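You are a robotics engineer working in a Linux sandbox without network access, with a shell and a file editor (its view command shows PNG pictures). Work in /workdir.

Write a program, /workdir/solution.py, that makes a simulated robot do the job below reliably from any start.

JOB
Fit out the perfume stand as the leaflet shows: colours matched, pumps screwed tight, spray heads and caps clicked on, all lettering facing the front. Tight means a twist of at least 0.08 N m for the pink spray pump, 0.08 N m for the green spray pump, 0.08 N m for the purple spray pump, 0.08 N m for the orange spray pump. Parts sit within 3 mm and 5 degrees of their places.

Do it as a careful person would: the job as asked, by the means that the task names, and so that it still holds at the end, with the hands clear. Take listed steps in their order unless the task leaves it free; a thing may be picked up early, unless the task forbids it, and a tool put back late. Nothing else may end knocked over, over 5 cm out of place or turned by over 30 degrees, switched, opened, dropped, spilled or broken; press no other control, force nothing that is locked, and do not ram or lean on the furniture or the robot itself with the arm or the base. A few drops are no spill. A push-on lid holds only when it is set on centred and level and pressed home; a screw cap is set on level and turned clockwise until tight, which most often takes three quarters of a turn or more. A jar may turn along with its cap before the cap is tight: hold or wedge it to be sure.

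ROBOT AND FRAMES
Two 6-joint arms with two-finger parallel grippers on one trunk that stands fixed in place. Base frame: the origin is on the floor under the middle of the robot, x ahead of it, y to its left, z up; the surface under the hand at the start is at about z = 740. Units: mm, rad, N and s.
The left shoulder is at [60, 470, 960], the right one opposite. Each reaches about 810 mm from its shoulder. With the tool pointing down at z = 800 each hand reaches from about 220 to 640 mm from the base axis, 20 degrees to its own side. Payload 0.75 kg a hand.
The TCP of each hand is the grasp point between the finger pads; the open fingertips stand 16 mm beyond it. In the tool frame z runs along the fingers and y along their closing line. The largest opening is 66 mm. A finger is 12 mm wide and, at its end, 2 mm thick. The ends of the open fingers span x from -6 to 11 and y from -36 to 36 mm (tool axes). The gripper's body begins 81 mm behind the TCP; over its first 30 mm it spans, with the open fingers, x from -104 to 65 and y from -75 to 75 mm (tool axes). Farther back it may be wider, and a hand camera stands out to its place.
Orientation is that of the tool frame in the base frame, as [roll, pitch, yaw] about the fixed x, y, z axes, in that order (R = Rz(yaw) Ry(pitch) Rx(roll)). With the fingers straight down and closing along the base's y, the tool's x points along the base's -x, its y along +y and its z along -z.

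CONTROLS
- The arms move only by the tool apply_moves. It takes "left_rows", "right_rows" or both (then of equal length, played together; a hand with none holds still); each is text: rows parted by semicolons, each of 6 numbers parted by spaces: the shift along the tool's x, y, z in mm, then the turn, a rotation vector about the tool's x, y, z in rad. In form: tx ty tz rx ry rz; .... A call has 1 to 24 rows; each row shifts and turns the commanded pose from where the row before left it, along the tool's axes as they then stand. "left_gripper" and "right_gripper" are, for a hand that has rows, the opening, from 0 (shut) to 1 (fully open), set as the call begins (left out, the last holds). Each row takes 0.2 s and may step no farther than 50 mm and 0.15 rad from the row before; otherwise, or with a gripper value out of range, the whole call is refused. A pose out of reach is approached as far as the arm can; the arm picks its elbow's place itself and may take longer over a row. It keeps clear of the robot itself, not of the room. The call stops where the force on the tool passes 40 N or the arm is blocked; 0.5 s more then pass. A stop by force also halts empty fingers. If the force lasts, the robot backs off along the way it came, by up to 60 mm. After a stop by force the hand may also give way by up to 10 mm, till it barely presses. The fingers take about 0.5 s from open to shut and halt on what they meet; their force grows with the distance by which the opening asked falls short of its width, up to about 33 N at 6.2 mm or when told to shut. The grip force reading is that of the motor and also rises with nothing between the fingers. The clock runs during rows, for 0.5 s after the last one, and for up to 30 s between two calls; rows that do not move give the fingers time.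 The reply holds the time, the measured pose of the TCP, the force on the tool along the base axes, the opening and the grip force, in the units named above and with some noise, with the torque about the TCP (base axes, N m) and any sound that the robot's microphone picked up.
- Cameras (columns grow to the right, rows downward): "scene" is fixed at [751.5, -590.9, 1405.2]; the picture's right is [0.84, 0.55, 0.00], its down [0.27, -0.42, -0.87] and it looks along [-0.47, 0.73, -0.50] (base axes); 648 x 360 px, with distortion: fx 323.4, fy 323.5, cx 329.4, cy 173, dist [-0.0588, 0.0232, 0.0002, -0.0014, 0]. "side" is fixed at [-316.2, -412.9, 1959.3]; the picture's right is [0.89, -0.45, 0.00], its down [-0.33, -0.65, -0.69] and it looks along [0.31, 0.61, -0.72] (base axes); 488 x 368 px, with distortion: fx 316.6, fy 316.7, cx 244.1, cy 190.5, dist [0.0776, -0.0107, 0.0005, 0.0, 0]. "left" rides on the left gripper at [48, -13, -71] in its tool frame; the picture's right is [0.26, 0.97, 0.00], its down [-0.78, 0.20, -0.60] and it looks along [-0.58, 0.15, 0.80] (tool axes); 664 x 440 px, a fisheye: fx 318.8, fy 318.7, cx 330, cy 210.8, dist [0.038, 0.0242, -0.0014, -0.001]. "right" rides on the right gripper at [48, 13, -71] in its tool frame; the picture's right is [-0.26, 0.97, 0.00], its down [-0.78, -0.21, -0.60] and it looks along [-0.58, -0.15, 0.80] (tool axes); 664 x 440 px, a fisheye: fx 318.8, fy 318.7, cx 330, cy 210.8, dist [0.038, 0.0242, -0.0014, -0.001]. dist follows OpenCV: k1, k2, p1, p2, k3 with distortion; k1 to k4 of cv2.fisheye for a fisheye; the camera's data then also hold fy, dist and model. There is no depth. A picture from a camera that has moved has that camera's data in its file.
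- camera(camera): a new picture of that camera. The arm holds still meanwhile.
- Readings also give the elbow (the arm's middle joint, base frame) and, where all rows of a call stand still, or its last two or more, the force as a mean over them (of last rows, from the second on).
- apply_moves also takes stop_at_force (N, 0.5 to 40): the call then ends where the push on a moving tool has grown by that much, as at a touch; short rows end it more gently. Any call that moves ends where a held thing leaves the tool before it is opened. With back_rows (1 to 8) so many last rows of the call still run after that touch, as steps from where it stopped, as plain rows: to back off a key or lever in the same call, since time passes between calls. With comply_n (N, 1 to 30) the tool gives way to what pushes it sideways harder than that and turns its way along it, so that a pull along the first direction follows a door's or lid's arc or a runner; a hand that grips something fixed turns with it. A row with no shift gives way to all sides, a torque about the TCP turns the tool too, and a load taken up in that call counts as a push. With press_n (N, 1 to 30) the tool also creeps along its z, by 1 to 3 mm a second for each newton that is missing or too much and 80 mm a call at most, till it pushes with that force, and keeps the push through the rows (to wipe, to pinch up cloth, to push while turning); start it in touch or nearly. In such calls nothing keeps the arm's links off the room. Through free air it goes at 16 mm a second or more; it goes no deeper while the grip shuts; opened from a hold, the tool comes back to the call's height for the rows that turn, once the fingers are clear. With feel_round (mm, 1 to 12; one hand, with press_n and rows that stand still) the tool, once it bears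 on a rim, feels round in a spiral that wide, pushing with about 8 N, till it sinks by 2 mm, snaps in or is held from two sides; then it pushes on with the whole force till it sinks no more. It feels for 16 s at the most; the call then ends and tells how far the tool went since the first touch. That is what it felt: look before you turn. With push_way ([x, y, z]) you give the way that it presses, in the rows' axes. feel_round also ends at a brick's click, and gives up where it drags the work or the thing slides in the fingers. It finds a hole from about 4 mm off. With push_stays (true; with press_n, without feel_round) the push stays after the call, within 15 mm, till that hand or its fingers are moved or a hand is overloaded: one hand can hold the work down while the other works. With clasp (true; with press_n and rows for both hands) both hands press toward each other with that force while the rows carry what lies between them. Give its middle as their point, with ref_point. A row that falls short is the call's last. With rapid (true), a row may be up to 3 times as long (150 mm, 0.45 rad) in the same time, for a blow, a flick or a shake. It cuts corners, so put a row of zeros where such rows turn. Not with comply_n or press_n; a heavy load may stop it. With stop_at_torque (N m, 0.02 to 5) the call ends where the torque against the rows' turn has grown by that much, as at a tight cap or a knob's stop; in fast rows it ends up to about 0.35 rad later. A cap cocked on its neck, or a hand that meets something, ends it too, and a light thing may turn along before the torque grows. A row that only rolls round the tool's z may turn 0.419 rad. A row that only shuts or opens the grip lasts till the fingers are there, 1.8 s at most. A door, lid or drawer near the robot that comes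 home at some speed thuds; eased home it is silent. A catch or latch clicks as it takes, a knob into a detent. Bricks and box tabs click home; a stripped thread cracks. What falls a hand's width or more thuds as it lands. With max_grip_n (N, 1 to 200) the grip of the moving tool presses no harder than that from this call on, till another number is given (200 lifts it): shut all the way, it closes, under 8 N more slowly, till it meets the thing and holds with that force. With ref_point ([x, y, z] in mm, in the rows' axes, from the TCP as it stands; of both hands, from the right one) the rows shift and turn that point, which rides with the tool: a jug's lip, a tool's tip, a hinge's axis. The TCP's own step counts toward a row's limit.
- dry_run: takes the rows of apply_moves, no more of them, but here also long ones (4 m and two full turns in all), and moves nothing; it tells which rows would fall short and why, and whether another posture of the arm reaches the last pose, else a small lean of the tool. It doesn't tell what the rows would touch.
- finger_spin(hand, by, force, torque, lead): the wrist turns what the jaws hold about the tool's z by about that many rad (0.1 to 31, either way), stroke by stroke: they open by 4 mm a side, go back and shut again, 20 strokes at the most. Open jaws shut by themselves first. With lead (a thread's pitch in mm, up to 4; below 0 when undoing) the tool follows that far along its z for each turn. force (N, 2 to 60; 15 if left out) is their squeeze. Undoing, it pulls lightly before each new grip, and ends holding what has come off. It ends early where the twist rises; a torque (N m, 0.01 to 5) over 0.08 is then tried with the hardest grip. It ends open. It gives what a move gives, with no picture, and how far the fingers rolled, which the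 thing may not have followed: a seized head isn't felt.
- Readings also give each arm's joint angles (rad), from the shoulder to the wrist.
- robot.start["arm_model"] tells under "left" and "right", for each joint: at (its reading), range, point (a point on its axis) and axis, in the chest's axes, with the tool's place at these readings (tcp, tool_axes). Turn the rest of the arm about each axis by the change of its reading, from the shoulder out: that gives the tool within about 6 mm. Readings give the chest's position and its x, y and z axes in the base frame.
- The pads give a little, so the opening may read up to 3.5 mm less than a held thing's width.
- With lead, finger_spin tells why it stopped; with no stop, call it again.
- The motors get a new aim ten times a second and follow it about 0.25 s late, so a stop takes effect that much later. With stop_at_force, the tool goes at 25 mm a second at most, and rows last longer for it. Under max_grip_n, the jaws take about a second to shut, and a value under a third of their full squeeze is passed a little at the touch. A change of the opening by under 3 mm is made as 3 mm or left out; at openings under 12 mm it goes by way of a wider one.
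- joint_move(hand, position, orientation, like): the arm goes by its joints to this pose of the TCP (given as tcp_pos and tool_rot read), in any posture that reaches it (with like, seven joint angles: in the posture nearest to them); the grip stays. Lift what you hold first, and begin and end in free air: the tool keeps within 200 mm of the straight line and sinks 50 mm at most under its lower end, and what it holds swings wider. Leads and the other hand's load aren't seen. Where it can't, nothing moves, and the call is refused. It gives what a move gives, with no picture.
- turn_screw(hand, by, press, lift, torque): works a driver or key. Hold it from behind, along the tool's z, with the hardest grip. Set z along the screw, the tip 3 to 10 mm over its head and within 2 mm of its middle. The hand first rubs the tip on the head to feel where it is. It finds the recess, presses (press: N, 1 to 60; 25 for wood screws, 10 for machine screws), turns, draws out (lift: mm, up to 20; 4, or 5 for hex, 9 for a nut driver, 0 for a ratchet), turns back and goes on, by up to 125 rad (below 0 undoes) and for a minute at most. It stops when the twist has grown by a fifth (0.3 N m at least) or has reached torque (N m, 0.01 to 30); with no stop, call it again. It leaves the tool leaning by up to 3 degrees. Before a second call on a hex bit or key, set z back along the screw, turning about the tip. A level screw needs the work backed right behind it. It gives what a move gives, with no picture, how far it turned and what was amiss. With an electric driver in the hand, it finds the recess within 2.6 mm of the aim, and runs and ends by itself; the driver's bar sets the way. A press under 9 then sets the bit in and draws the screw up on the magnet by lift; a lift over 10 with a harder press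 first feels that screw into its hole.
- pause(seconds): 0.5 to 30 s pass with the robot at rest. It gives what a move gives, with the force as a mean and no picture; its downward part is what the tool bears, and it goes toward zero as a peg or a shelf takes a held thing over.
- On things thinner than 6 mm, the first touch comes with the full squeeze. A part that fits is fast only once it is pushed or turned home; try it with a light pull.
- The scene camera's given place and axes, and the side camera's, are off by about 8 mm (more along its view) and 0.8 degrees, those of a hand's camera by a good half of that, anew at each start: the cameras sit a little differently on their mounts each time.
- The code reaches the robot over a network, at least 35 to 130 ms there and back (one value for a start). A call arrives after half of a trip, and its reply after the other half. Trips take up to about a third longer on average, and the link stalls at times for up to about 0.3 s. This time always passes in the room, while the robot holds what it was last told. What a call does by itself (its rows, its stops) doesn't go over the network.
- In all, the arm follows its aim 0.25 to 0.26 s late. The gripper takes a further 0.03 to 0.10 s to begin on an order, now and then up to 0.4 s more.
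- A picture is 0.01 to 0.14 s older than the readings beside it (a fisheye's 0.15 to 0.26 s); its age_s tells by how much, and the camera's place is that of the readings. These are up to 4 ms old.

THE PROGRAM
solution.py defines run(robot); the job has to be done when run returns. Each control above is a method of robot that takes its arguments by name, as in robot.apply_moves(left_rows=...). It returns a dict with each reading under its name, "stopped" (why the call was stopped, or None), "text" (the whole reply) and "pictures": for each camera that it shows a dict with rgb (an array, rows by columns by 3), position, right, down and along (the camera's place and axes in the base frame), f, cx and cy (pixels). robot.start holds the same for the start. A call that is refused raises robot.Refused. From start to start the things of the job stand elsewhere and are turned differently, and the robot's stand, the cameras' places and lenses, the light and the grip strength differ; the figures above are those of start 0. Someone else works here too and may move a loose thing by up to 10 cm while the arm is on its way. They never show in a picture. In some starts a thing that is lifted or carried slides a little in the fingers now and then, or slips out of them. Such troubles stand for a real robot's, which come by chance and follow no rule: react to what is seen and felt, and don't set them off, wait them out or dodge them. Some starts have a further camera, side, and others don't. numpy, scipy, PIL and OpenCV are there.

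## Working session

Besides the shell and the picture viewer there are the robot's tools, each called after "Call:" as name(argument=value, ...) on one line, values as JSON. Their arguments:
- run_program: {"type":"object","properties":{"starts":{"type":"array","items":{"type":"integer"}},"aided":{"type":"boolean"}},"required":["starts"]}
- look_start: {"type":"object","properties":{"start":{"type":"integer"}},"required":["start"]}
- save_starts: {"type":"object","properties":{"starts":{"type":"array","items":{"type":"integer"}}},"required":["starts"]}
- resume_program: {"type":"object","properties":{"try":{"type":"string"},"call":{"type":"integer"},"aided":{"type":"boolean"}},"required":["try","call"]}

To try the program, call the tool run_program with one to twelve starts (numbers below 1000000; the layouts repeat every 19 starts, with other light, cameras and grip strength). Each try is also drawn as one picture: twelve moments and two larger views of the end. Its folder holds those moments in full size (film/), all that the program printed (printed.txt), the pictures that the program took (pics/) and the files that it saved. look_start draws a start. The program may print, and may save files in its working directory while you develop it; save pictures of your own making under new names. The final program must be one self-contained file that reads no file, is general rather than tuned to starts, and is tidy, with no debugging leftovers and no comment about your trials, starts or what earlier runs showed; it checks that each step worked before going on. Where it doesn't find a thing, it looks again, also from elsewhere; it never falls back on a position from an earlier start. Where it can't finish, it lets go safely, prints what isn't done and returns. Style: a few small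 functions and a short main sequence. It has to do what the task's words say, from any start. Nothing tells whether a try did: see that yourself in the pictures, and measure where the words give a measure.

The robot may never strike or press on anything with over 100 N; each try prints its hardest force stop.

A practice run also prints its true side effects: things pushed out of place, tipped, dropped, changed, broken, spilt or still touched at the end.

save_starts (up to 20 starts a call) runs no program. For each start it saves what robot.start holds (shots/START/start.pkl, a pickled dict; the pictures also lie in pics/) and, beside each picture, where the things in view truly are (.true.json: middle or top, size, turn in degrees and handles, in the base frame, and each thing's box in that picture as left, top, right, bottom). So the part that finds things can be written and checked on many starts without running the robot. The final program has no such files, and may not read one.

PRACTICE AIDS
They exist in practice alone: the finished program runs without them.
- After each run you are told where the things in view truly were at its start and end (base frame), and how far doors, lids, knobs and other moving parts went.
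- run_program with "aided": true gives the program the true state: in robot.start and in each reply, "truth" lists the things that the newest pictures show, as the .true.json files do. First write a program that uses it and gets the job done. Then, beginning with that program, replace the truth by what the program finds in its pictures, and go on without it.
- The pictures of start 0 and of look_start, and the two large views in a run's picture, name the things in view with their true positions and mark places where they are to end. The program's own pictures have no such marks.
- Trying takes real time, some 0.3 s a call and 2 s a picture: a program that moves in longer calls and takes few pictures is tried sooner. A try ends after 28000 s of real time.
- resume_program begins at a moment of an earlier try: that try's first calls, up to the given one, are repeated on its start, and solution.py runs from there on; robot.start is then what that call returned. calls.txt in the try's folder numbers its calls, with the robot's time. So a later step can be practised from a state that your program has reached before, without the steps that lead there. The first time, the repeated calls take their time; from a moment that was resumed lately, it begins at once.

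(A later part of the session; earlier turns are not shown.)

```bash
cd /workdir && cat src/a_geom.py src/b_arm.py src/c_view.py
```

```text
"""Fits out the perfume stand: bottles, pumps, spray heads, caps and the name plate."""
import collections
import copy
import itertools

import cv2
import numpy as np
from scipy.spatial import ConvexHull, cKDTree
from scipy.spatial.transform import Rotation

inv, norm, rad = np.linalg.inv, np.linalg.norm, np.radians
X, Y, Z = np.eye(3)


# ---------------------------------------------------------------- geometry

def frame(turn=(0, 0, 0), at=(0, 0, 0)):
    """A 4 x 4 pose from a rotation (vector or matrix) and a position."""
    turn, pose = np.asarray(turn, float), np.eye(4)
    pose[:3, :3] = turn if turn.ndim == 2 else cv2.Rodrigues(turn)[0]
    pose[:3, 3] = at
    return pose


def shift(x=0, y=0, z=0):
    return frame(at=(x, y, z))


def turn_of(pose):
    return Rotation.from_matrix(pose[:3, :3]).as_rotvec()


def carry(pose, points):
    return np.asarray(points, float) @ pose[:3, :3].T + pose[:3, 3]


def unit(v):
    return v / (norm(v, axis=-1, keepdims=True) + 1e-12)


def wrap(angle):
    return (angle + np.pi) % (2 * np.pi) - np.pi


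def yaw_of(pose):
    return np.arctan2(pose[1, 0], pose[0, 0])


def between(a, b, share):
    """The pose that lies this share of the way from a to b."""
    pose = a @ frame(share * turn_of(inv(a) @ b))
    pose[:3, 3] = a[:3, 3] + share * (b[:3, 3] - a[:3, 3])
    return pose


# ---------------------------------------------------------------- arm kinematics

UPPER, CRANK, FOREARM, HAND = 300.0, 59.55, 300.0, 199.8
LOWEST = np.array([-2.9, -1.7, 0.3, -2.9, 0.2, -2.95])
HIGHEST = np.array([2.9, 1.17, 3.0, 2.9, 2.12, 2.95])


def forward(shoulder, q):
    return (frame(q[0] * Z, shoulder) @ frame(q[1] * Y) @ frame(q[2] * Y, (CRANK, 0, UPPER))
            @ frame(q[3] * Z) @ frame(q[4] * Y, (0, 0, FOREARM)) @ frame(q[5] * Z) @ shift(z=HAND))


def inverse(shoulder, poses):
    """Joint angles (elbow up, wrist bent down) for one or many tool poses; NaN where out of reach."""
    axes = poses[..., :3, :3]
    x, y, z = np.moveaxis(poses[..., :3, 3] - HAND * axes[..., 2] - shoulder, -1, 0)
    out, link, crank = np.hypot(x, y), np.hypot(UPPER, CRANK), np.arctan2(CRANK, UPPER)
    with np.errstate(invalid='ignore'):
        bend = np.arccos((out ** 2 + z ** 2 - link ** 2 - FOREARM ** 2) / (2 * link * FOREARM))
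    waist = np.arctan2(y, x)
    lean = np.arctan2(out, z) - np.arctan2(FOREARM * np.sin(bend), link + FOREARM * np.cos(bend))
    cw, sw, cp, sp = np.cos(waist), np.sin(waist), np.cos(lean + bend), np.sin(lean + bend)
    forearm = np.stack([np.stack([cw * cp, sw * cp, -sp], -1), np.stack([-sw, cw, 0 * cw], -1),
                        np.stack([cw * sp, sw * sp, cp], -1)], -2)
    w = forearm @ axes
    return np.stack([waist, lean - crank, bend + crank, np.arctan2(w[..., 1, 2], w[..., 0, 2]),
                     np.arccos(np.clip(w[..., 2, 2], -1, 1)), np.arctan2(w[..., 2, 1], -w[..., 2, 0])], -1)


# ---------------------------------------------------------------- one arm

OPEN = 66.0
FRICTION = np.array([3.0, 18.5, 6.5, 4.0, 3.8, 5.5]) / 1000
STIFFNESS = np.array([43, 265, 227, 78, 37, 10.4]) * 1000
STILL = '0 0 0 0 0 0'


class Trouble(Exception):
    """A step did not work out."""


class NoWay(Trouble):
    """No free path was found, and nothing has moved."""


class Blocked(Trouble):
    """The hand was kept from a place."""


def within_limits(q, margin=0.0):
    return ((q > LOWEST + margin) & (q < HIGHEST - margin)).all(-1)


def read_pose(reply, side):
    return frame(Rotation.from_euler('xyz', reply[side + '_tool_rot']).as_matrix(), reply[side + '_tcp_pos'])


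def joint_path(stops):
    """Joint angles, one set for each row, that lead through the stops."""
    path = []
    for start, end in zip(stops, stops[1:]):
        count = int(np.ceil(max(abs(end - start) / [0.07, 0.06, 0.08, 0.12, 0.12, 0.13]) - 1e-6))
        path += [start + (end - start) * (i + 1) / count for i in range(count)]
    return np.array(path or stops[-1:])


class Arm:
    """Moves a hand in true coordinates. Its errors are those of the joints, the base, the camera and the lens."""

    def __init__(self, robot, side):
        start = robot.start
        self.robot, self.side, self.sign = robot, side, 1 if side == 'left' else -1
        self.shoulder = np.add(start['chest position'], start['arm_model'][side]['point'][1])
        picture = start['pictures'][side]
        axes = Rotation.from_matrix(np.column_stack([picture[k] for k in ('right', 'down', 'along')]))
        self.drawn_mount = inv(read_pose(start, side)) @ frame(axes.as_matrix(), picture['position'])
        self.errors, self.white, self.snaps = np.zeros(16), np.ones(3), 0
        self.read(start)
        self.aim = self.joints

    def read(self, reply):
        self.reply, self.snaps = reply, self.snaps + ('snap' in reply['text'].partition('heard')[2])
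        self.joints = inverse(self.shoulder, read_pose(reply, self.side))
        self.opening = reply[self.side + '_opening']

    def tool(self, joints=None, errors=None):
        errors = self.errors if errors is None else errors
        return forward(self.shoulder + errors[6:9], (self.joints if joints is None else joints) + errors[:6])

    def mount(self, errors=None):
        errors = self.errors if errors is None else errors
        return self.drawn_mount @ frame(errors[12:15], errors[9:12])

    def solve(self, poses):
        return inverse(self.shoulder + self.errors[6:9], poses) - self.errors[:6]

    def reaches(self, poses, margin=0.0):
        return within_limits(self.solve(poses), margin)

    def lag(self, joints):
        """How far each joint's aim must lead it to overcome friction, and the sag under gravity."""
        spread = (norm(carry(self.tool(joints), -100 * Z)[:2] - self.shoulder[:2]) - 450) / 100
        shoulder = np.eye(6)[1] * spread / 1000
        return FRICTION + 3.4 * shoulder, -4.5 * shoulder

    def preload(self, joints, force):
        """How far each joint's aim must lead it for the fingertips to push down with this force."""
        heights = [carry(self.tool(joints + 1e-4 * nudge), 10 * Z)[2] for nudge in np.eye(7, 6)]
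        return force * (heights[6] - np.array(heights[:6])) / 1e-4 / STIFFNESS

    def play(self, rows, **options):
        for first in range(0, len(rows), 24):
            self.read(self.robot.apply_moves(**{self.side + '_rows': ';'.join(rows[first:first + 24])}, **options))
            if self.reply['stopped']:
                self.aim = self.joints
                raise Blocked('the %s arm was %s' % (self.side, self.reply['stopped']))

    def send(self, aims, rest=0, **options):
        """Sets the joints' aims one after the other, as rows."""
        pose, rows = forward(self.shoulder, self.aim), []
        for self.aim in aims:
            goal = forward(self.shoulder, self.aim)
            count = int(max(norm(goal[:3, 3] - pose[:3, 3]) / 48, norm(turn_of(inv(pose) @ goal)) / 0.145)) + 1
            for left in range(count, 0, -1):
                step = inv(pose) @ between(pose, goal, 1 / left)
                rows.append(' '.join('%.5f' % v for v in (*step[:3, 3], *turn_of(step))))
                pose = pose @ step
        self.play(rows + [STILL] * rest, **options)

    def outcome(self, aims):
        """Where friction leaves the joints after these aims."""
        joints = self.joints
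        for aim in aims:
            band, sag = self.lag(joints)
            joints = np.clip(joints, aim - sag - band, aim - sag + band)
        return joints

    def drive(self, aims, rest=0, **options):
        """Sends aims, and learns from where the joints come to rest how far the true aim has strayed."""
        begin, expected = self.joints, self.outcome(aims)
        self.send(aims, rest, **options)
        band, sag = self.lag(self.joints)
        lead = np.where(abs(self.joints - begin) > 0.002, self.aim - expected, self.aim - self.joints) - sag
        self.aim = self.joints + sag + np.clip(lead, -band, band)

    def lead(self, path):
        """The aims that take the joints along a path against their friction."""
        band, sag = self.lag(self.joints)
        last, slack, aims = self.joints, np.clip((self.aim - self.joints - sag) / band, -1, 1), []
        for q in path:
            moves = abs(q - last) > 0.0008
            slack, last = np.where(moves, np.sign(q - last), slack), np.where(moves, q, last)
            band, sag = self.lag(q)
            aims.append(last + sag + slack * band)
        return aims

    def follow(self, path, rest=0, **options):
        self.drive(self.lead(path), rest, **options)

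    def straight(self, goal, step):
        here = self.tool()
        count = int(max(norm(goal[:3, 3] - here[:3, 3]) / step, norm(turn_of(inv(here) @ goal)) / 0.1)) + 1
        path = self.solve(np.array([between(here, goal, (i + 1) / count) for i in range(count)]))
        if not within_limits(path, -0.06).all():
            raise NoWay('the %s hand cannot reach there' % self.side)
        return path

    def line(self, goal, step=12.0, **options):
        self.follow(self.straight(goal, step), **options)

    def glide(self, point, spot):
        """Lowers a point of the tool to a spot, with rows that do not turn: those are the most exact. Gives the miss."""
        aimed, here = forward(self.shoulder, self.aim), carry(self.tool(), point)
        goal = np.r_[spot[:2], min(spot[2], here[2] - 0.2)]
        move = goal - here
        for _ in range(25):
            aim = inverse(self.shoulder, shift(*move) @ aimed)
            if np.isnan(aim).any():
                raise NoWay('the %s hand cannot reach there' % self.side)
            move = move + 0.7 * (goal - carry(self.tool(self.outcome([aim])), point))
        shares = np.linspace(0, 1, int(norm(move) / 5) + 2)[1:]
        self.drive(inverse(self.shoulder, np.array([shift(*share * move) @ aimed for share in shares])))
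        note('glide', move, carry(self.tool(), point) - spot)
        return carry(self.tool(), point) - spot

    def descend(self, goal, point, tolerance):
        """Comes straight down to a pose, and exactly so with one point of the tool."""
        outward = unit((goal[:3, 3] - self.shoulder) * [1, 1, 0])
        self.line(shift(*10 * Z + 0.7 * outward) @ goal)
        note('lead', carry(self.tool(), point) - carry(goal, point))
        for height in (5, 1.8, 0, -0.3, -0.6):
            miss = self.glide(point, carry(goal, point) + height * Z)
            if norm(miss) > 5:
                raise Blocked('the %s hand did not get to its place' % self.side)
            if norm(miss[:2]) < tolerance and miss[2] + height < 0.6:
                break

    def push(self, height, force):
        """Goes straight down towards a height and ends with a downward force. Gives the height that is left."""
        aims = self.lead(self.straight(shift(z=min(height - self.tool()[2, 3], -1)) @ self.tool(), 3))
        self.send(aims + [aims[-1] + self.preload(self.joints, share * force)
                          for share in np.linspace(0, 1, int(force / 4) + 2)[1:]], 1)
        note('push', force, self.tool()[2, 3] - height, self.reply[self.side + '_contact_force'], self.snaps)
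        return self.tool()[2, 3] - height

    def roll(self, angle, step, sink=0.0, **options):
        """Turns the last joint alone. Gives the twist that it is left with."""
        count = int(abs(angle) / step) + 1
        self.aim = inverse(self.shoulder, forward(self.shoulder, self.aim) @ frame(angle * Z, sink * Z))
        self.play(['0 0 %.4f 0 0 %.5f' % (sink / count, angle / count)] * count, **options)
        return self.reply[self.side + '_wrist_torque'][2]

    def relax(self):
        """Takes the load off the joints without moving them."""
        self.send(np.linspace(self.aim, self.joints + self.lag(self.joints)[1], 3)[1:])

    def grip(self, width, rest=3, **options):
        self.send([], rest, **{self.side + '_gripper': min(width / OPEN, 1)}, **options)


# ---------------------------------------------------------------- pictures

TABLE, STAND_TOP = 740.0, 770.0
FINGER = np.array([[(x, y, z) for x in xs for y in ys] for xs, ys, z in (
    ((-1.2, 8.5), (-0.2, 2), 15.8), ((-22, 20.5), (5.7, 26.5), -42), ((-26, 29), (6.5, 32), -50),
    ((-26, 30), (7, 35), -62), ((-20, 26), (8, 38), -81))])


def fingers(opening):
    """The corners of both fingers' cross sections, from the tip back, in the tool frame."""
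    return (FINGER + opening / 2 * Y) * np.array([[1, 1, 1], [1, -1, 1]])[:, None, None]


def sample(image, pixels):
    flat = pixels.reshape(-1, pixels.shape[-2], 2).astype(np.float32)
    out = cv2.remap(image, flat[..., 0], flat[..., 1], cv2.INTER_LINEAR)
    return out.reshape(pixels.shape[:-1] + image.shape[2:])


class View:
    """A picture from a hand's camera."""

    def __init__(self, arm, picture=None):
        picture = picture or arm.robot.camera(camera=arm.side)['pictures'][arm.side]
        self.arm, self.joints, self.opening = arm, arm.joints, arm.opening
        self.focal, self.centre = np.array([picture['f'], picture['fy']]), np.array([picture['cx'], picture['cy']])
        self.bend = np.r_[picture['dist'][::-1], 1]
        self.image = cv2.GaussianBlur(picture['rgb'].astype(np.float32), (0, 0), 0.7)
        self.labels = {}
        self.place()

    def place(self):
        """Works out where the camera was and which pixels the fingers leave free."""
        self.eye = self.arm.tool(self.joints) @ self.arm.mount()
        free = np.zeros(self.image.shape[:2], np.uint8)
        free[3:-3, 3:-3] = 1
        for finger in carry(inv(self.arm.mount()), fingers(self.opening)):
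            for a, b in zip(finger, finger[1:]):
                sections = [self.lens(a + share * (b - a)) for share in np.linspace(0, 1, 5)]
                for pair in zip(sections, sections[1:]):
                    cv2.fillConvexPoly(free, cv2.convexHull(np.vstack(pair).round().astype(np.int32)), 0)
        self.free = cv2.erode(free, np.ones((5, 5))).astype(np.float32)

    def paint(self, mask, solids, value, grow=0):
        """Draws convex solids into a mask."""
        for corners in solids:
            seen = carry(inv(self.eye), corners)
            if (seen[:, 2] > 0.2 * norm(seen, axis=1)).all():
                hull = cv2.convexHull((self.lens(seen) * 8).round().astype(np.int32))
                cv2.fillConvexPoly(mask, hull, value, shift=3)
                if grow:
                    cv2.polylines(mask, [hull], True, value, 2 * grow, shift=3)
        return mask

    def past(self, solids):
        """This view without the pixels that the solids cover."""
        view = copy.copy(self)
        view.free = self.paint(self.free.copy(), solids, 0, 3)
        return view

    def lens(self, points, zoom=None):
        off = np.hypot(points[..., 0], points[..., 1]) + 1e-9
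        angle = np.minimum(np.arctan2(off, points[..., 2]), 1.6)
        scale = angle * np.polyval(self.bend, angle ** 2) / off * (1 + (self.arm.errors[15] if zoom is None else zoom))
        return points[..., :2] * scale[..., None] * self.focal + self.centre

    def project(self, points):
        return self.lens(carry(inv(self.eye), points))

    def ray(self, pixels):
        flat = (np.asarray(pixels, float) - self.centre) / self.focal / (1 + self.arm.errors[15])
        angle = size = norm(flat, axis=-1, keepdims=True) + 1e-9
        for _ in range(8):
            angle = size / np.polyval(self.bend, angle ** 2)
        return np.concatenate([flat / size * np.sin(angle), np.cos(angle)], -1) @ self.eye[:3, :3].T

    def labels_at(self, pixels):
        if not self.labels:
            self.labels['all'] = labels_of(self.image, self.arm.white)
        column, row = np.moveaxis(np.clip(pixels + 0.5, 0, np.subtract(self.free.shape[::-1], 1)).astype(int), -1, 0)
        return np.where(self.free[row, column] > 0, self.labels['all'][row, column], LABEL['hidden'])

    def from_above(self, grid):
        """The picture and its free pixels at a grid of points."""
        pixels = self.project(grid)
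        return sample(self.image, pixels), sample(self.free, pixels) > 0.99


def level_grid(xs, ys, z):
    return np.stack(np.meshgrid(xs, ys, [z], indexing='ij'), -1)[:, :, 0]


def least_squares(residuals, sigma, scale, rounds=3, start=None):
    """Robust Gauss-Newton fit of values expected near zero. Gives the values and their covariance."""
    x = np.zeros(len(sigma)) if start is None else start / sigma
    for _ in range(rounds):
        miss = residuals(x * sigma)
        slope = np.array([residuals((x + 1e-4 * e) * sigma) - miss for e in np.eye(len(x))]) / 1e-4
        change = np.zeros(len(x))
        for _ in range(4):
            weighted = slope / (1 + ((miss + change @ slope) / scale) ** 2)
            normal = weighted @ slope.T + np.eye(len(x))
            change = -np.linalg.solve(normal, weighted @ miss + x)
        x = x + change
    return x * sigma, inv(normal) * np.outer(sigma, sigma)


class Edges:
    """Where a picture shows the edges on which given points of a model should lie."""

    def __init__(self, view, pose, points, tangents, strength, reach, free=None):
        pixels = view.project(carry(pose, points))
        along = unit(view.project(carry(pose, points + 0.05 * tangents)) - pixels)
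        self.view, self.points, self.normals = view, points, along[:, ::-1] * [-1, 1]
        offsets = np.arange(-reach - 2.5, reach + 2.6, 0.5)
        lines = pixels[:, None] + offsets[:, None] * self.normals[:, None]
        profile = sum(sample(view.image, lines + side * along[:, None]) for side in (-1.2, 0, 1.2)) / 3
        power, offsets = strength(profile), offsets[4:-4]
        peaks = np.where((power[:, 1:-1] >= power[:, 2:]) & (power[:, 1:-1] >= power[:, :-2]), power[:, 1:-1], 0)
        best = np.argmax(peaks * np.exp(-0.8 * (offsets[1:-1] / reach) ** 2), 1)
        a, b, c = (power[np.arange(len(best)), best + i] for i in range(3))
        self.offsets = offsets[best + 1] + 0.25 * np.clip((a - c) / (a - 2 * b + c - 1e-9), -1, 1)
        self.found = pixels + self.offsets[:, None] * self.normals
        self.free = sample(view.free if free is None else free, np.stack([pixels, self.found], 1)).min(1) > 0.99
        self.weights = np.clip((peaks[np.arange(len(best)), best] - 0.04) / 0.12, 0, 1) * self.free

    def misses(self, in_camera, zoom=None):
        return ((self.view.lens(carry(in_camera, self.points), zoom) - self.found) * self.normals).sum(1) * self.weights

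    def hits(self):
        return (abs(self.offsets) < 1) & (self.weights > 0.4)


def contrast(profile):
    """The step in brightness and in hue across each place of the profiles, relative to the brightness there."""
    inner, outer = profile[:, 2:-6], profile[:, 6:-2]
    step = (outer - inner) / ((outer + inner).mean(2, keepdims=True) / 2 + 15)
    return step.mean(2), norm(step - step.mean(2, keepdims=True), axis=2)


def any_edge(profile):
    bright, hue = contrast(profile)
    return np.hypot(0.7 * bright, 2 * hue)


def fit(match, pose, sigma, reaches, axes=None):
    """Moves a model onto its edges. Sigma holds the leeway: turns, then shifts, along the axes of a given pose."""
    axes = shift(*pose[:3, 3]) if axes is None else axes

    def moved(x):
        return axes @ frame(x[:3], x[3:]) @ inv(axes) @ pose

    x, sigma = np.zeros(6), np.array(sigma, float)
    for reach in reaches:
        edges = match(moved(x), reach)
        x, spread = least_squares(lambda x: np.concatenate([e.misses(inv(e.view.eye) @ moved(x)) for e in edges]),
                                  sigma, max(reach / 5, 0.5), 1, x)
    return moved(x), match(moved(x), 2), np.sqrt(np.diag(spread))
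```

```bash
cd /workdir && cat src/d_stand.py src/e_parts.py src/f_find.py
```

```text
# ---------------------------------------------------------------- the stand and the calibration on it

POCKETS = np.array([((i - 1.5) * 57, 11, 0) for i in range(4)])
SLOT = np.array([0, -29, 0])


def segments(corners, counts):
    """Points and tangents along a chain of corners."""
    corners = np.array(corners, float)
    lines = [(a + (b - a) * np.arange(1, n + 1)[:, None] / (n + 1), np.tile(unit(b - a), (n, 1)))
             for a, b, n in zip(corners, corners[1:], counts)]
    return np.concatenate(lines, 1)


def rectangle(centre, x, y, z, counts):
    return segments(centre + np.array([(-x, -y, z), (x, -y, z), (x, y, z), (-x, y, z), (-x, -y, z)]), counts * 2)


RIM = rectangle(0, 120, 42.5, 0, (40, 14))
HOLES = np.concatenate([rectangle(p, 16.5, 16.5, -1.1, (8, 8)) for p in POCKETS]
                       + [rectangle(SLOT, 60.4, 1.6, -0.6, (24, 1))], 1)


def hole_edge(profile):
    return np.maximum(contrast(profile)[0], 0)


def stand_edges(views):
    return lambda pose, reach: [Edges(view, pose, *lines, strength, reach) for view in views
                                for lines, strength in ((RIM, any_edge), (HOLES, hole_edge))]


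def stand_guesses(view, centre, span, yaws):
    """Likely poses of the stand, from its dark holes and its grey top in the picture seen from above."""
    xs, ys = (c + np.arange(-span - 135, span + 136, 3.0) for c in centre[:2])
    image, free = view.from_above(level_grid(xs, ys, STAND_TOP))
    free = free.astype(np.float32)
    light = np.log(image.mean(2) + 10)
    dark = (cv2.GaussianBlur(light * free, (0, 0), 6) / (cv2.GaussianBlur(free, (0, 0), 6) + 1e-3) - light)
    warm = (image[..., 0] - image[..., 2]) / (image.max(2) + 5)
    grey = np.median(warm[free > 0]) - 0.08 - warm if free.any() else warm
    guesses = []
    for yaw in yaws:
        x, y, _ = np.moveaxis(carry(frame(-yaw * Z), level_grid(*[np.arange(-135, 136, 3.0)] * 2, 0)), -1, 0)
        top = (abs(x) < 120) & (abs(y) < 42.5)
        holes = top & ((abs((x + 114) % 57 - 28.5) < 16.5) & (abs(y - 11) < 16.5) | (abs(x) < 60) & (abs(y + 29) < 3))
        pattern = np.where(holes, 1, top * -holes.sum() / (top & ~holes).sum())
        outline = np.where(top, 1, -2.0 * ((abs(x) < 130) & (abs(y) < 52)))
        score = sum(cv2.matchTemplate(np.clip(seen, -top_value, top_value) * free, wanted.astype(np.float32), cv2.TM_CCORR)
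                    for seen, top_value, wanted in ((dark, 0.5, pattern), (2 * grey, 0.1, outline)))
        i, j = np.unravel_index(score.argmax(), score.shape)
        guesses.append((score.max(), frame(yaw * Z, (xs[i + 45], ys[j + 45], STAND_TOP))))
    return [pose for _, pose in sorted(guesses, key=lambda guess: -guess[0])]


def spot_stand(view, near=None):
    """The stand as one picture shows it, with its edges, or None."""
    guesses = (stand_guesses(view, (400, 20), 260, rad(np.arange(0, 360, 6)))[:6] if near is None else
               stand_guesses(view, near[:3, 3], 45, yaw_of(near) + rad(np.arange(-9, 10, 3)))[:2])
    fits = [fit(stand_edges([view]), guess, [0.05] * 3 + [15] * 3, (8, 6, 4, 3, 2, 2)) for guess in guesses]
    pose, (rim, holes), _ = max(fits, key=lambda found: sum(edges.hits().sum() for edges in found[1]))
    if holes.hits().sum() > max(70, 0.6 * holes.free.sum()) and rim.hits().sum() > max(30, 0.5 * rim.free.sum()):
        return pose, (rim, holes)


def finger_edges(view):
    """The outline of the open fingers, which ties the camera to the tool."""
    outline = segments([(-23.1, 6.04, -45), (-1.16, -0.19, 15.75), (8.5, -0.19, 15.75)], (24, 3))
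    outline = np.concatenate([outline, segments([(8.5, 1.99, 15.8), (15.1, 15.4, -16)], [16])], 1)
    points = np.vstack([(outline[0] + view.opening / 2 * Y) * (1, side, 1) for side in (1, -1)])
    tangents = np.vstack([outline[1] * (side, 1, side) for side in (1, -1)])
    tool, everywhere = view.arm.tool(view.joints), np.ones_like(view.free)
    first = Edges(view, tool, points, tangents, any_edge, 2, everywhere)
    shifts = np.array(list(itertools.product(np.arange(-9, 9.1), np.arange(-9, 9.1), np.arange(-16, 16.1, 2))))
    pixels = view.lens(carry(inv(view.arm.mount()), points) + shifts[:, None])
    light = np.log(cv2.GaussianBlur(view.image.mean(2), (0, 0), 1.5) + 10)
    score = abs(sample(light, pixels + 2.5 * first.normals) - sample(light, pixels - 2.5 * first.normals)).clip(0, 0.5).sum(1)
    guess = shift(*view.eye[:3, :3] @ shifts[score.argmax()]) @ tool
    return fit(lambda pose, reach: [Edges(view, pose, points, tangents, any_edge, reach, everywhere)],
               guess, [0.008] * 3 + [3] * 3, (5, 4, 3, 2))[1][0]


ERROR_SIZES = np.r_[rad([1, 1, 1, 2.5, 2.5, 2.5]), 1, 1, 4, 6, 6, 8, rad([0.6] * 3), 0.006]


def calibrate(arms, stand, stand_marks, finger_marks):
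    """Finds the arms' errors and the stand's pose that explain all the edges. Gives that pose."""
    def placed(x):
        return frame((yaw_of(stand) + x[-1]) * Z, (*stand[:2, 3] + x[-3:-1], STAND_TOP))

    def misses(x):
        errors = dict(zip(arms, x[:-3].reshape(len(arms), -1)))
        out = []
        for edges in stand_marks + finger_marks:
            arm = edges.view.arm
            thing = inv(arm.tool(edges.view.joints, errors[arm])) @ placed(x) if edges in stand_marks else np.eye(4)
            out.append(edges.misses(inv(arm.mount(errors[arm])) @ thing, errors[arm][15]))
        return np.concatenate(out) / 2

    sigma = np.r_[np.tile(ERROR_SIZES, len(arms)), 50, 50, 0.3]
    x = np.r_[np.concatenate([arm.errors for arm in arms]), 0, 0, 0]
    for scale in (20, 3, 0.4):
        x = least_squares(misses, sigma, scale, 2, x)[0]
    for arm, errors in zip(arms, x[:-3].reshape(len(arms), -1)):
        arm.errors = errors
    return placed(x)


# ---------------------------------------------------------------- the parts and how they look

COLOURS = ('pink', 'green', 'purple', 'orange')
RING = np.column_stack([f(np.arange(32) * np.pi / 16) for f in (np.cos, np.sin, np.zeros_like)])


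def drum(radius, low, high, bevel=0.0):
    return np.vstack([r * RING + z * Z for r, z in ((radius - bevel, low), (radius, low + bevel),
                                                    (radius, high - bevel), (radius - bevel, high))])


def block(x, y, low, high, bevel=0.0):
    half, signs = np.array([x, y, (high - low) / 2]), np.array(list(itertools.product((-1, 1), repeat=3)))
    return np.vstack([signs * (half - bevel * (1 - axis)) for axis in np.eye(3)]) + (low + high) / 2 * Z


# Convex pieces of each kind of part, and whether they are painted. The front is towards -y.
PIECES = {
    'bottle': [(block(15.9, 15.9, 0, 58.2, 1.3), True), (drum(7.5, 58.2, 70, 0.8), False)],
    'pump': [(drum(12.3, 0, 2), True), (drum(9.6, 2, 14.8, 0.7), True), (drum(5, 14.8, 17.8), True),
             (drum(1.9, 17.8, 27, 0.3), False), (drum(3.2, -11, 0), False), (drum(1.5, -48, -11), False)],
    'head': [(drum(6.2, 0, 14.2, 0.5), True)],
    'cap': [(drum(13.1, 0, 39.4, 1.0), True)],
    'plate': [(block(60, 1.5, 0, 22), True)],
}


def outlines(view, pose, pieces, spacing=3.0):
    """Points and tangents on each piece's outline that no other piece hides, and the outlines in pixels."""
    eye = carry(inv(pose), view.eye[:3, 3])
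    chains, polygons = [], []
    for corners, _ in pieces:
        ahead = unit(corners.mean(0) - eye)
        across = unit(np.cross(ahead, (0.6, 0.7, 0.1)))
        flat = (corners - eye) @ np.array([across, np.cross(ahead, across)]).T / ((corners - eye) @ ahead)[:, None]
        hull = cv2.convexHull((flat * 320).astype(np.float32), clockwise=True, returnPoints=False)[:, 0]
        loop = np.r_[hull, hull[0]]
        length = np.r_[0, np.cumsum(norm(np.diff(flat[loop], axis=0), axis=1))] * 320
        at = np.linspace(0, length[-1], int(length[-1] / spacing) + 6, endpoint=False)
        side = np.searchsorted(length, at, 'right') - 1
        edges = corners[loop[side + 1]] - corners[loop[side]]
        points = corners[loop[side]] + edges * ((at - length[side]) / np.diff(length)[side])[:, None]
        chains.append((points, unit(edges)))
        polygons.append(view.project(carry(pose, points)).astype(np.float32))
    seen = []
    for i, (points, tangents) in enumerate(chains):
        keep = np.ones(len(points), bool)
        for j, (corners, painted) in enumerate(pieces):
            low, high = corners[:, 2].min(), corners[:, 2].max()
            behind = (eye[2] > high) if pieces[i][0][:, 2].mean() > high else (eye[2] < low)
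            if j != i and not (behind and painted != pieces[i][1]):
                keep &= np.array([cv2.pointPolygonTest(polygons[j], tuple(map(float, p)), True) < -1.5 for p in polygons[i]])
        seen.append((points[keep], tangents[keep]))
    return seen, polygons


# Name, range of hue, least saturation and least brightness. Later lines overrule earlier ones.
TINTS = (('glare', 0, 360, -1, 240), ('wood', 24, 60, 0.13, 0), ('gold', 35, 56, 0.43, 0), ('pink', 315, 365, 0.24, 0),
         ('green', 85, 170, 0.24, 0), ('purple', 245, 298, 0.24, 0), ('orange', 5, 23, 0.42, 0), ('orange', 5, 31, 0.62, 0),
         ('orange', 5, 35, 0.43, 215))
LABEL = {name: i for i, name in enumerate([*COLOURS, 'gold', 'wood', 'grey', 'glare', 'hidden'])}


def labels_of(colours, white):
    """Sorts pixels by hue and saturation."""
    hue, saturation, value = np.moveaxis(cv2.cvtColor((colours / white).astype(np.float32), cv2.COLOR_RGB2HSV), -1, 0)
    labels, brightness = np.full(hue.shape, LABEL['grey'], np.uint8), colours.max(-1)
    saturation[saturation * value < 7] = 0
    for name, low, high, least, dimmest in TINTS:
        labels[((hue - low) % 360 < high - low) & (saturation > least) & (brightness > dimmest)] = LABEL[name]
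    return labels


def white_of(views, stand):
    """The colour that the grey top of the stand has in these pictures."""
    grid = carry(stand, level_grid(np.arange(-115, 115, 3), np.r_[-38, -35, -22, -18, -14, -10, 34, 38], 0))
    colours = np.vstack([image[free] for image, free in (view.from_above(grid) for view in views)])
    return np.median(colours / colours.mean(1, keepdims=True), 0)


def paint_edge(view, colour, painted):
    def strength(profile):
        labels = labels_of(profile, view.arm.white)
        own, other = labels == LABEL[colour], (labels < LABEL['wood']) & (labels != LABEL[colour])
        inside, outside = own[:, :-8] | own[:, 2:-6], own[:, 8:]
        gate = np.where(outside, 0.1, np.where(inside, 1, 0.3)) if painted else np.where(own[:, :-8], 0.1, 0.6)
        return np.minimum(any_edge(profile), 0.25 + 0.2 * any_edge(profile)) * gate * ~other[:, :-8]
    return strength


def part_edges(views, colour, pieces):
    return lambda pose, reach: [Edges(view, pose, points, tangents, paint_edge(view, colour, painted), reach)
                                for view in views
                                for (points, tangents), (_, painted) in zip(outlines(view, pose, pieces)[0], pieces)
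                                if len(points)]


def patch(xs, zs, y):
    return np.array([(x, y, z) for x in xs for z in zs])


def disc(radius):
    return np.vstack([RING[::4] * 0.2, RING[::2] * 0.5, RING[1::2] * 0.75, RING]) * radius


# What tells apart the poses of a part that have the same outline: the step from one such pose to the next and
# their number; then the place, facing and size of the mark (a label, an opening or lettering), and its contrast.
Mark = collections.namedtuple('Mark', 'step count points facing size contrast')
MARKS = {'bottle': Mark(frame(np.pi / 2 * Z), 4, patch(np.linspace(-9, 9, 6), [23, 26, 29, 41, 45, 49], -15.9), -Y, 20, 0),
         'pump': Mark(np.eye(4), 1, disc(9), -Z, 0, 1),
         'head': Mark(frame(np.pi * X, 14.2 * Z), 2, disc(4), -Z, 8, 0.1),
         'cap': Mark(frame(np.pi * X, 39.4 * Z), 2, disc(10), -Z, 20, 0.14),
         'plate': Mark(frame(np.pi * Z), 2, patch(np.linspace(-45, 45, 46), [11.5, 13, 14.5], -1.5), -Y, 8, 0.1)}


class Part:
    """A loose part. Its pose is None until it has been seen."""

    def __init__(self, kind, colour):
        self.kind, self.colour, self.name = kind, colour, '%s %s' % (colour, kind)
        self.pieces, self.mark, self.pose, self.fitted = PIECES[kind], MARKS[kind], None, False
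        self.corners = np.vstack([corners for corners, _ in self.pieces])
        self.top = [(block(60, 1.5, 9, 22), True)] if kind == 'plate' else self.pieces[:4]
        self.body = np.vstack([corners for corners, painted in self.top if painted])
        self.evidence = np.zeros(self.mark.count)

    def solids(self):
        return [] if self.pose is None else [carry(self.pose, corners) for corners, _ in self.pieces]

    def middle(self):
        return carry(self.pose, self.body.mean(0))

    def alike(self):
        return [self.pose @ np.linalg.matrix_power(self.mark.step, k) for k in range(self.mark.count)]


# ---------------------------------------------------------------- finding parts

WORKSPACE = np.array([(170, -560, TABLE + 2), (760, 600, TABLE + 84)])
TRAY_TOP, RACK_TOP, VOXEL = 748.0, 801.0, 4.0


def votes(views, points):
    """For each label and point, in how many pictures the point falls on that label."""
    counts = np.zeros((len(LABEL), len(points)), np.float32)
    for view in views:
        counts[view.labels_at(view.project(points)), np.arange(len(points))] += 1
    return counts


def nearest_views(views, point, count=10):
    """The closest of the pictures that show a point."""
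    seeing = [view for view in views if view.labels_at(view.project(point)) != LABEL['hidden']]
    return sorted(seeing, key=lambda view: norm(view.eye[:3, 3] - point))[:count]


def outside(solids, points):
    """How far points lie outside the nearest of some convex solids."""
    faces = [ConvexHull(corners).equations for corners in solids]
    return np.min([(points @ face[:, :3].T + face[:, 3]).max(1) for face in faces], 0, initial=99)


def voxels(low, high, step):
    return np.stack(np.meshgrid(*[np.arange(a, b, step) for a, b in zip(low, high)]), -1).reshape(-1, 3)


def trust_for(colour):
    """How much each label says about a colour. Glare and other colours may merely hide it."""
    return np.array([{colour: 1, 'wood': 1, 'grey': 1, 'hidden': 0}.get(name, 0.4) for name in LABEL])


def coloured(counts, colour):
    return counts[LABEL[colour]] > 0.45 * trust_for(colour) @ counts + 0.6


def clumps(points, radius, count):
    """The middles of the largest heaps of points, seen from above."""
    middles = []
    while len(points) > 2 and len(middles) < count:
        tree = cKDTree(points[:, :2])
        near, far = (tree.query_ball_point(points[:, :2], r, return_length=True) for r in (radius, 2 * radius))
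        densest = points[np.argmax(near - 0.3 * far)]
        heap = norm(points[:, :2] - densest[:2], axis=1) < 1.3 * radius
        middles.append(points[heap].mean(0))
        points = points[norm(points[:, :2] - middles[-1][:2], axis=1) > 1.5 * radius]
    return middles


def postures(kind):
    """The ways in which a part may stand or lie, with the heights of its origin, leaving out those that look alike."""
    standing = {'bottle': range(0, 90, 15), 'plate': range(0, 180, 3)}.get(kind, [0])
    lying = {'pump': range(0, 360, 20), 'plate': []}.get(kind, range(0, 180, 15))
    floors = np.array([TABLE, TRAY_TOP, STAND_TOP])
    tipped = frame(rad(99 if kind == 'pump' else 90) * X)
    radius = -carry(tipped, PIECES[kind][0][0])[:, 2].min()
    return ([(frame(rad(yaw) * Z), [RACK_TOP] if kind == 'pump' else floors) for yaw in standing]
            + [(frame(rad(yaw) * Z) @ tipped, floors + radius) for yaw in lying])


def likeness(views, part, pose, moves=np.zeros((1, 3))):
    """For each move of a pose: how much more of the part's colour lies just inside its outline than just outside."""
    total, weight = np.zeros(len(moves)), np.zeros(len(moves))
    colour = np.array([{part.colour: 1, 'glare': 0.4}.get(name, 0) for name in LABEL])
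    trust = trust_for(part.colour)
    body, middle = carry(pose, part.body), carry(pose, part.body.mean(0))
    for view in views:
        hull = cv2.convexHull(view.project(body).astype(np.float32))[:, 0]
        loop = np.vstack([hull, hull[:1]])
        length = np.r_[0, np.cumsum(norm(np.diff(loop, axis=0), axis=1))]
        rim = np.column_stack([np.interp(np.arange(36) * length[-1] / 36, length, side) for side in loop.T])
        out = unit(np.roll(rim, -1, 0) - np.roll(rim, 1, 0))[:, ::-1] * [1, -1]
        rim = rim + (view.project(middle + moves) - view.project(middle))[:, None]
        for gap in np.array([1, 1.5]) + np.array([0.1, 0.3]) * cv2.contourArea(hull) / length[-1]:
            inner, outer = view.labels_at(rim - gap * out), view.labels_at(rim + gap * out)
            seen = trust[inner] * (outer != LABEL['hidden'])
            total, weight = total + (seen * (colour[inner] - colour[outer])).sum(1), weight + seen.sum(1)
    return total / (weight + 20)


def guesses(views, part, points):
    """For each heap of coloured points, the pose in which a part looks most like it. The best comes first."""
    found, size = [], np.ptp(part.body, axis=0).max()
    span = np.linspace(-1, 1, 9) * min(4 + size / 5, 16)
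    for middle in clumps(points, size / 2, 10):
        near, tries = nearest_views(views, middle, 8), []
        for turn, heights in postures(part.kind):
            pose = shift(*(middle - carry(turn, part.body.mean(0)))[:2], heights[0]) @ turn
            moves = np.array(list(itertools.product(span, span, np.subtract(heights, heights[0]))))
            scores = likeness(near, part, pose, moves)
            tries.append((scores.max(), shift(*moves[scores.argmax()]) @ pose))
        found.append(max(tries, key=lambda guess: guess[0]))
    return [pose for _, pose in sorted(found, key=lambda guess: -guess[0])]


def refine(views, part, pose, reaches=(10, 7, 5, 3, 2, 2)):
    """Fits a part's outline to the pictures. Gives the pose and the number of points that then lie on edges."""
    tilt, pieces = (0.002, part.top) if abs(pose[2, 2]) > 0.99 else (0.08, part.pieces)
    pose, edges, _ = fit(part_edges(views, part.colour, pieces), pose, [tilt, tilt, 0.12, 4, 4, 1.5], reaches,
                         shift(*carry(pose, part.body.mean(0))))
    return pose, sum(marks.hits().sum() for marks in edges)


def reversals(part, pose):
    """The poses of a lying part that only its unpainted pieces tell apart."""
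    turns = {'bottle': 2, 'pump': 18}.get(part.kind, 1) if pose[2, 2] < 0.5 else 1
    middle = shift(*carry(pose, part.body.mean(0)))
    return [middle @ frame(2 * np.pi * i / turns * Z) @ inv(middle) @ pose for i in range(turns)]


def recognise(views, part, points):
    """Gives a part the pose at which the pictures show it, or None."""
    part.pose, part.evidence = None, np.zeros(part.mark.count)
    for guess in guesses(views, part, points)[:2]:
        near = nearest_views(views, carry(guess, part.body.mean(0)), 8)
        pose = max((refine(near[:5], part, pose, (8, 5, 3)) for pose in reversals(part, guess)), key=lambda found: found[1])[0]
        pose = refine(near, part, pose)[0]
        DBG.append((part.name, round(likeness(near, part, pose)[0], 2), len(near)))
        if likeness(near, part, pose)[0] > 0.42:
            part.pose = pose
            return


def mark_shows(view, part, pose):
    """From -1 to 1: how surely a picture shows a part's mark where this pose has it."""
    points = carry(pose, part.mark.points)
    towards = view.eye[:3, 3] - points.mean(0)
    facing = unit(towards) @ pose[:3, :3] @ part.mark.facing
    pixels = view.project(points)
    labels = view.labels_at(pixels)
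    if facing < 0.2 or (labels == LABEL['hidden']).mean() > 0.1:
        return 0
    weight, own = min(facing * part.mark.size * 27 / norm(towards), 1) ** 2, labels == LABEL[part.colour]
    if part.kind == 'bottle':
        label = part.mark.points[:, 2] > 35
        return weight * own[~label].mean() ** 2 * (1 - 2 * own[label].mean())
    light = np.log(sample(view.image, pixels[None])[0].mean(1) + 10)
    plane = np.c_[part.mark.points, np.ones(len(points))]
    mottling = np.std(light - plane @ np.linalg.lstsq(plane, light, rcond=None)[0])
    DBG.append((part.name, round(facing, 2), round(weight, 2), round(own.mean(), 2), round(mottling, 3)))
    return weight * (own.mean() > 0.35) * np.clip(2 * mottling / part.mark.contrast - 2, -1, 1)


def turn_right_way(views, part, others):
    """Adds what the pictures tell about a part's mark, and takes the likeliest of its look-alike poses."""
    for view in views:
        distance = norm(part.middle() - view.eye[:3, 3])
        clear = view.past([solid for solid in others if norm(solid.mean(0) - view.eye[:3, 3]) < distance])
        part.evidence += [mark_shows(clear, part, pose) for pose in part.alike()]
    best = np.argmax(part.evidence + 0.01 * (np.arange(part.mark.count) == 0))
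    part.pose, part.evidence = part.alike()[best], np.roll(part.evidence, -best)


def find_parts(views, parts, known, low=WORKSPACE[0], high=WORKSPACE[1]):
    """Looks for parts, the largest first. Known are the solids that they cannot be in, by colour."""
    points = voxels(np.maximum(low, WORKSPACE[0]), np.minimum(high, WORKSPACE[1]), VOXEL)
    counts = votes(views, points)
    for colour in {part.colour for part in parts}:
        left, taken = points[coloured(counts, colour)], list(known.get(colour, []))
        left = left[outside(known[None], left) > 3]
        for part in sorted((part for part in parts if part.colour == colour), key=lambda part: -ConvexHull(part.body).volume):
            clear = [view.past(taken) for view in views]
            left = left[coloured(votes(clear, left), colour)]
            recognise(clear, part, left)
            taken += part.solids()


def find_leaflet(views):
    """The leaflet as a flight of solids. Its dark print lies on a plane that leans away from the robot."""
    points = voxels((380, -520, TABLE + 30), (900, 620, TABLE + 290), 6.0)
    seen, dark = np.zeros((2, len(points)))
    for view in views:
        light, pixels = view.image.mean(2), view.project(points)
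        ink = light < 0.7 * cv2.morphologyEx(light, cv2.MORPH_CLOSE, np.ones((25, 25)))
        column, row = np.clip(pixels + 0.5, 0, np.subtract(light.shape[::-1], 1)).astype(int).T
        seen, dark = seen + view.free[row, column], dark + view.free[row, column] * ink[row, column]
    points = points[(dark > 0.7 * seen + 1) & (points[:, 2] > TABLE + 85)]
    planes = [frame(rad(yaw) * Z, TABLE * Z) @ frame(rad(20) * Y) for yaw in range(-30, 31)]
    depths = [np.sort(carry(inv(plane), points)[:, 0]) for plane in planes]
    crowds = np.array([np.searchsorted(d, d + 8) - np.searchsorted(d, d - 8) for d in depths])
    if not crowds.size or crowds.max() < 30:
        return []
    i, j = np.unravel_index(crowds.argmax(), crowds.shape)
    local = carry(inv(planes[i]), points)
    print_on = np.sort(local[abs(local[:, 0] - depths[i][j]) < 8, 1])
    first = np.argmax(np.searchsorted(print_on, print_on + 410) - np.arange(len(print_on)))
    side = print_on[(print_on >= print_on[first]) & (print_on < print_on[first] + 410)]
    foot = frame(yaw_of(planes[i]) * Z) @ shift(depths[i][j] / np.cos(rad(20)), (side[0] + side[-1]) / 2)
    DBG.append((crowds.max(), len(points), side[-1] - side[0]))
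    half = 235 - (side[-1] - side[0] - 380) / 2
    return [carry(foot, block(70 - 0.18 * z, half, TABLE, TABLE + z + 15) + (64 + 0.18 * z) * X) for z in range(0, 300, 15)]
```

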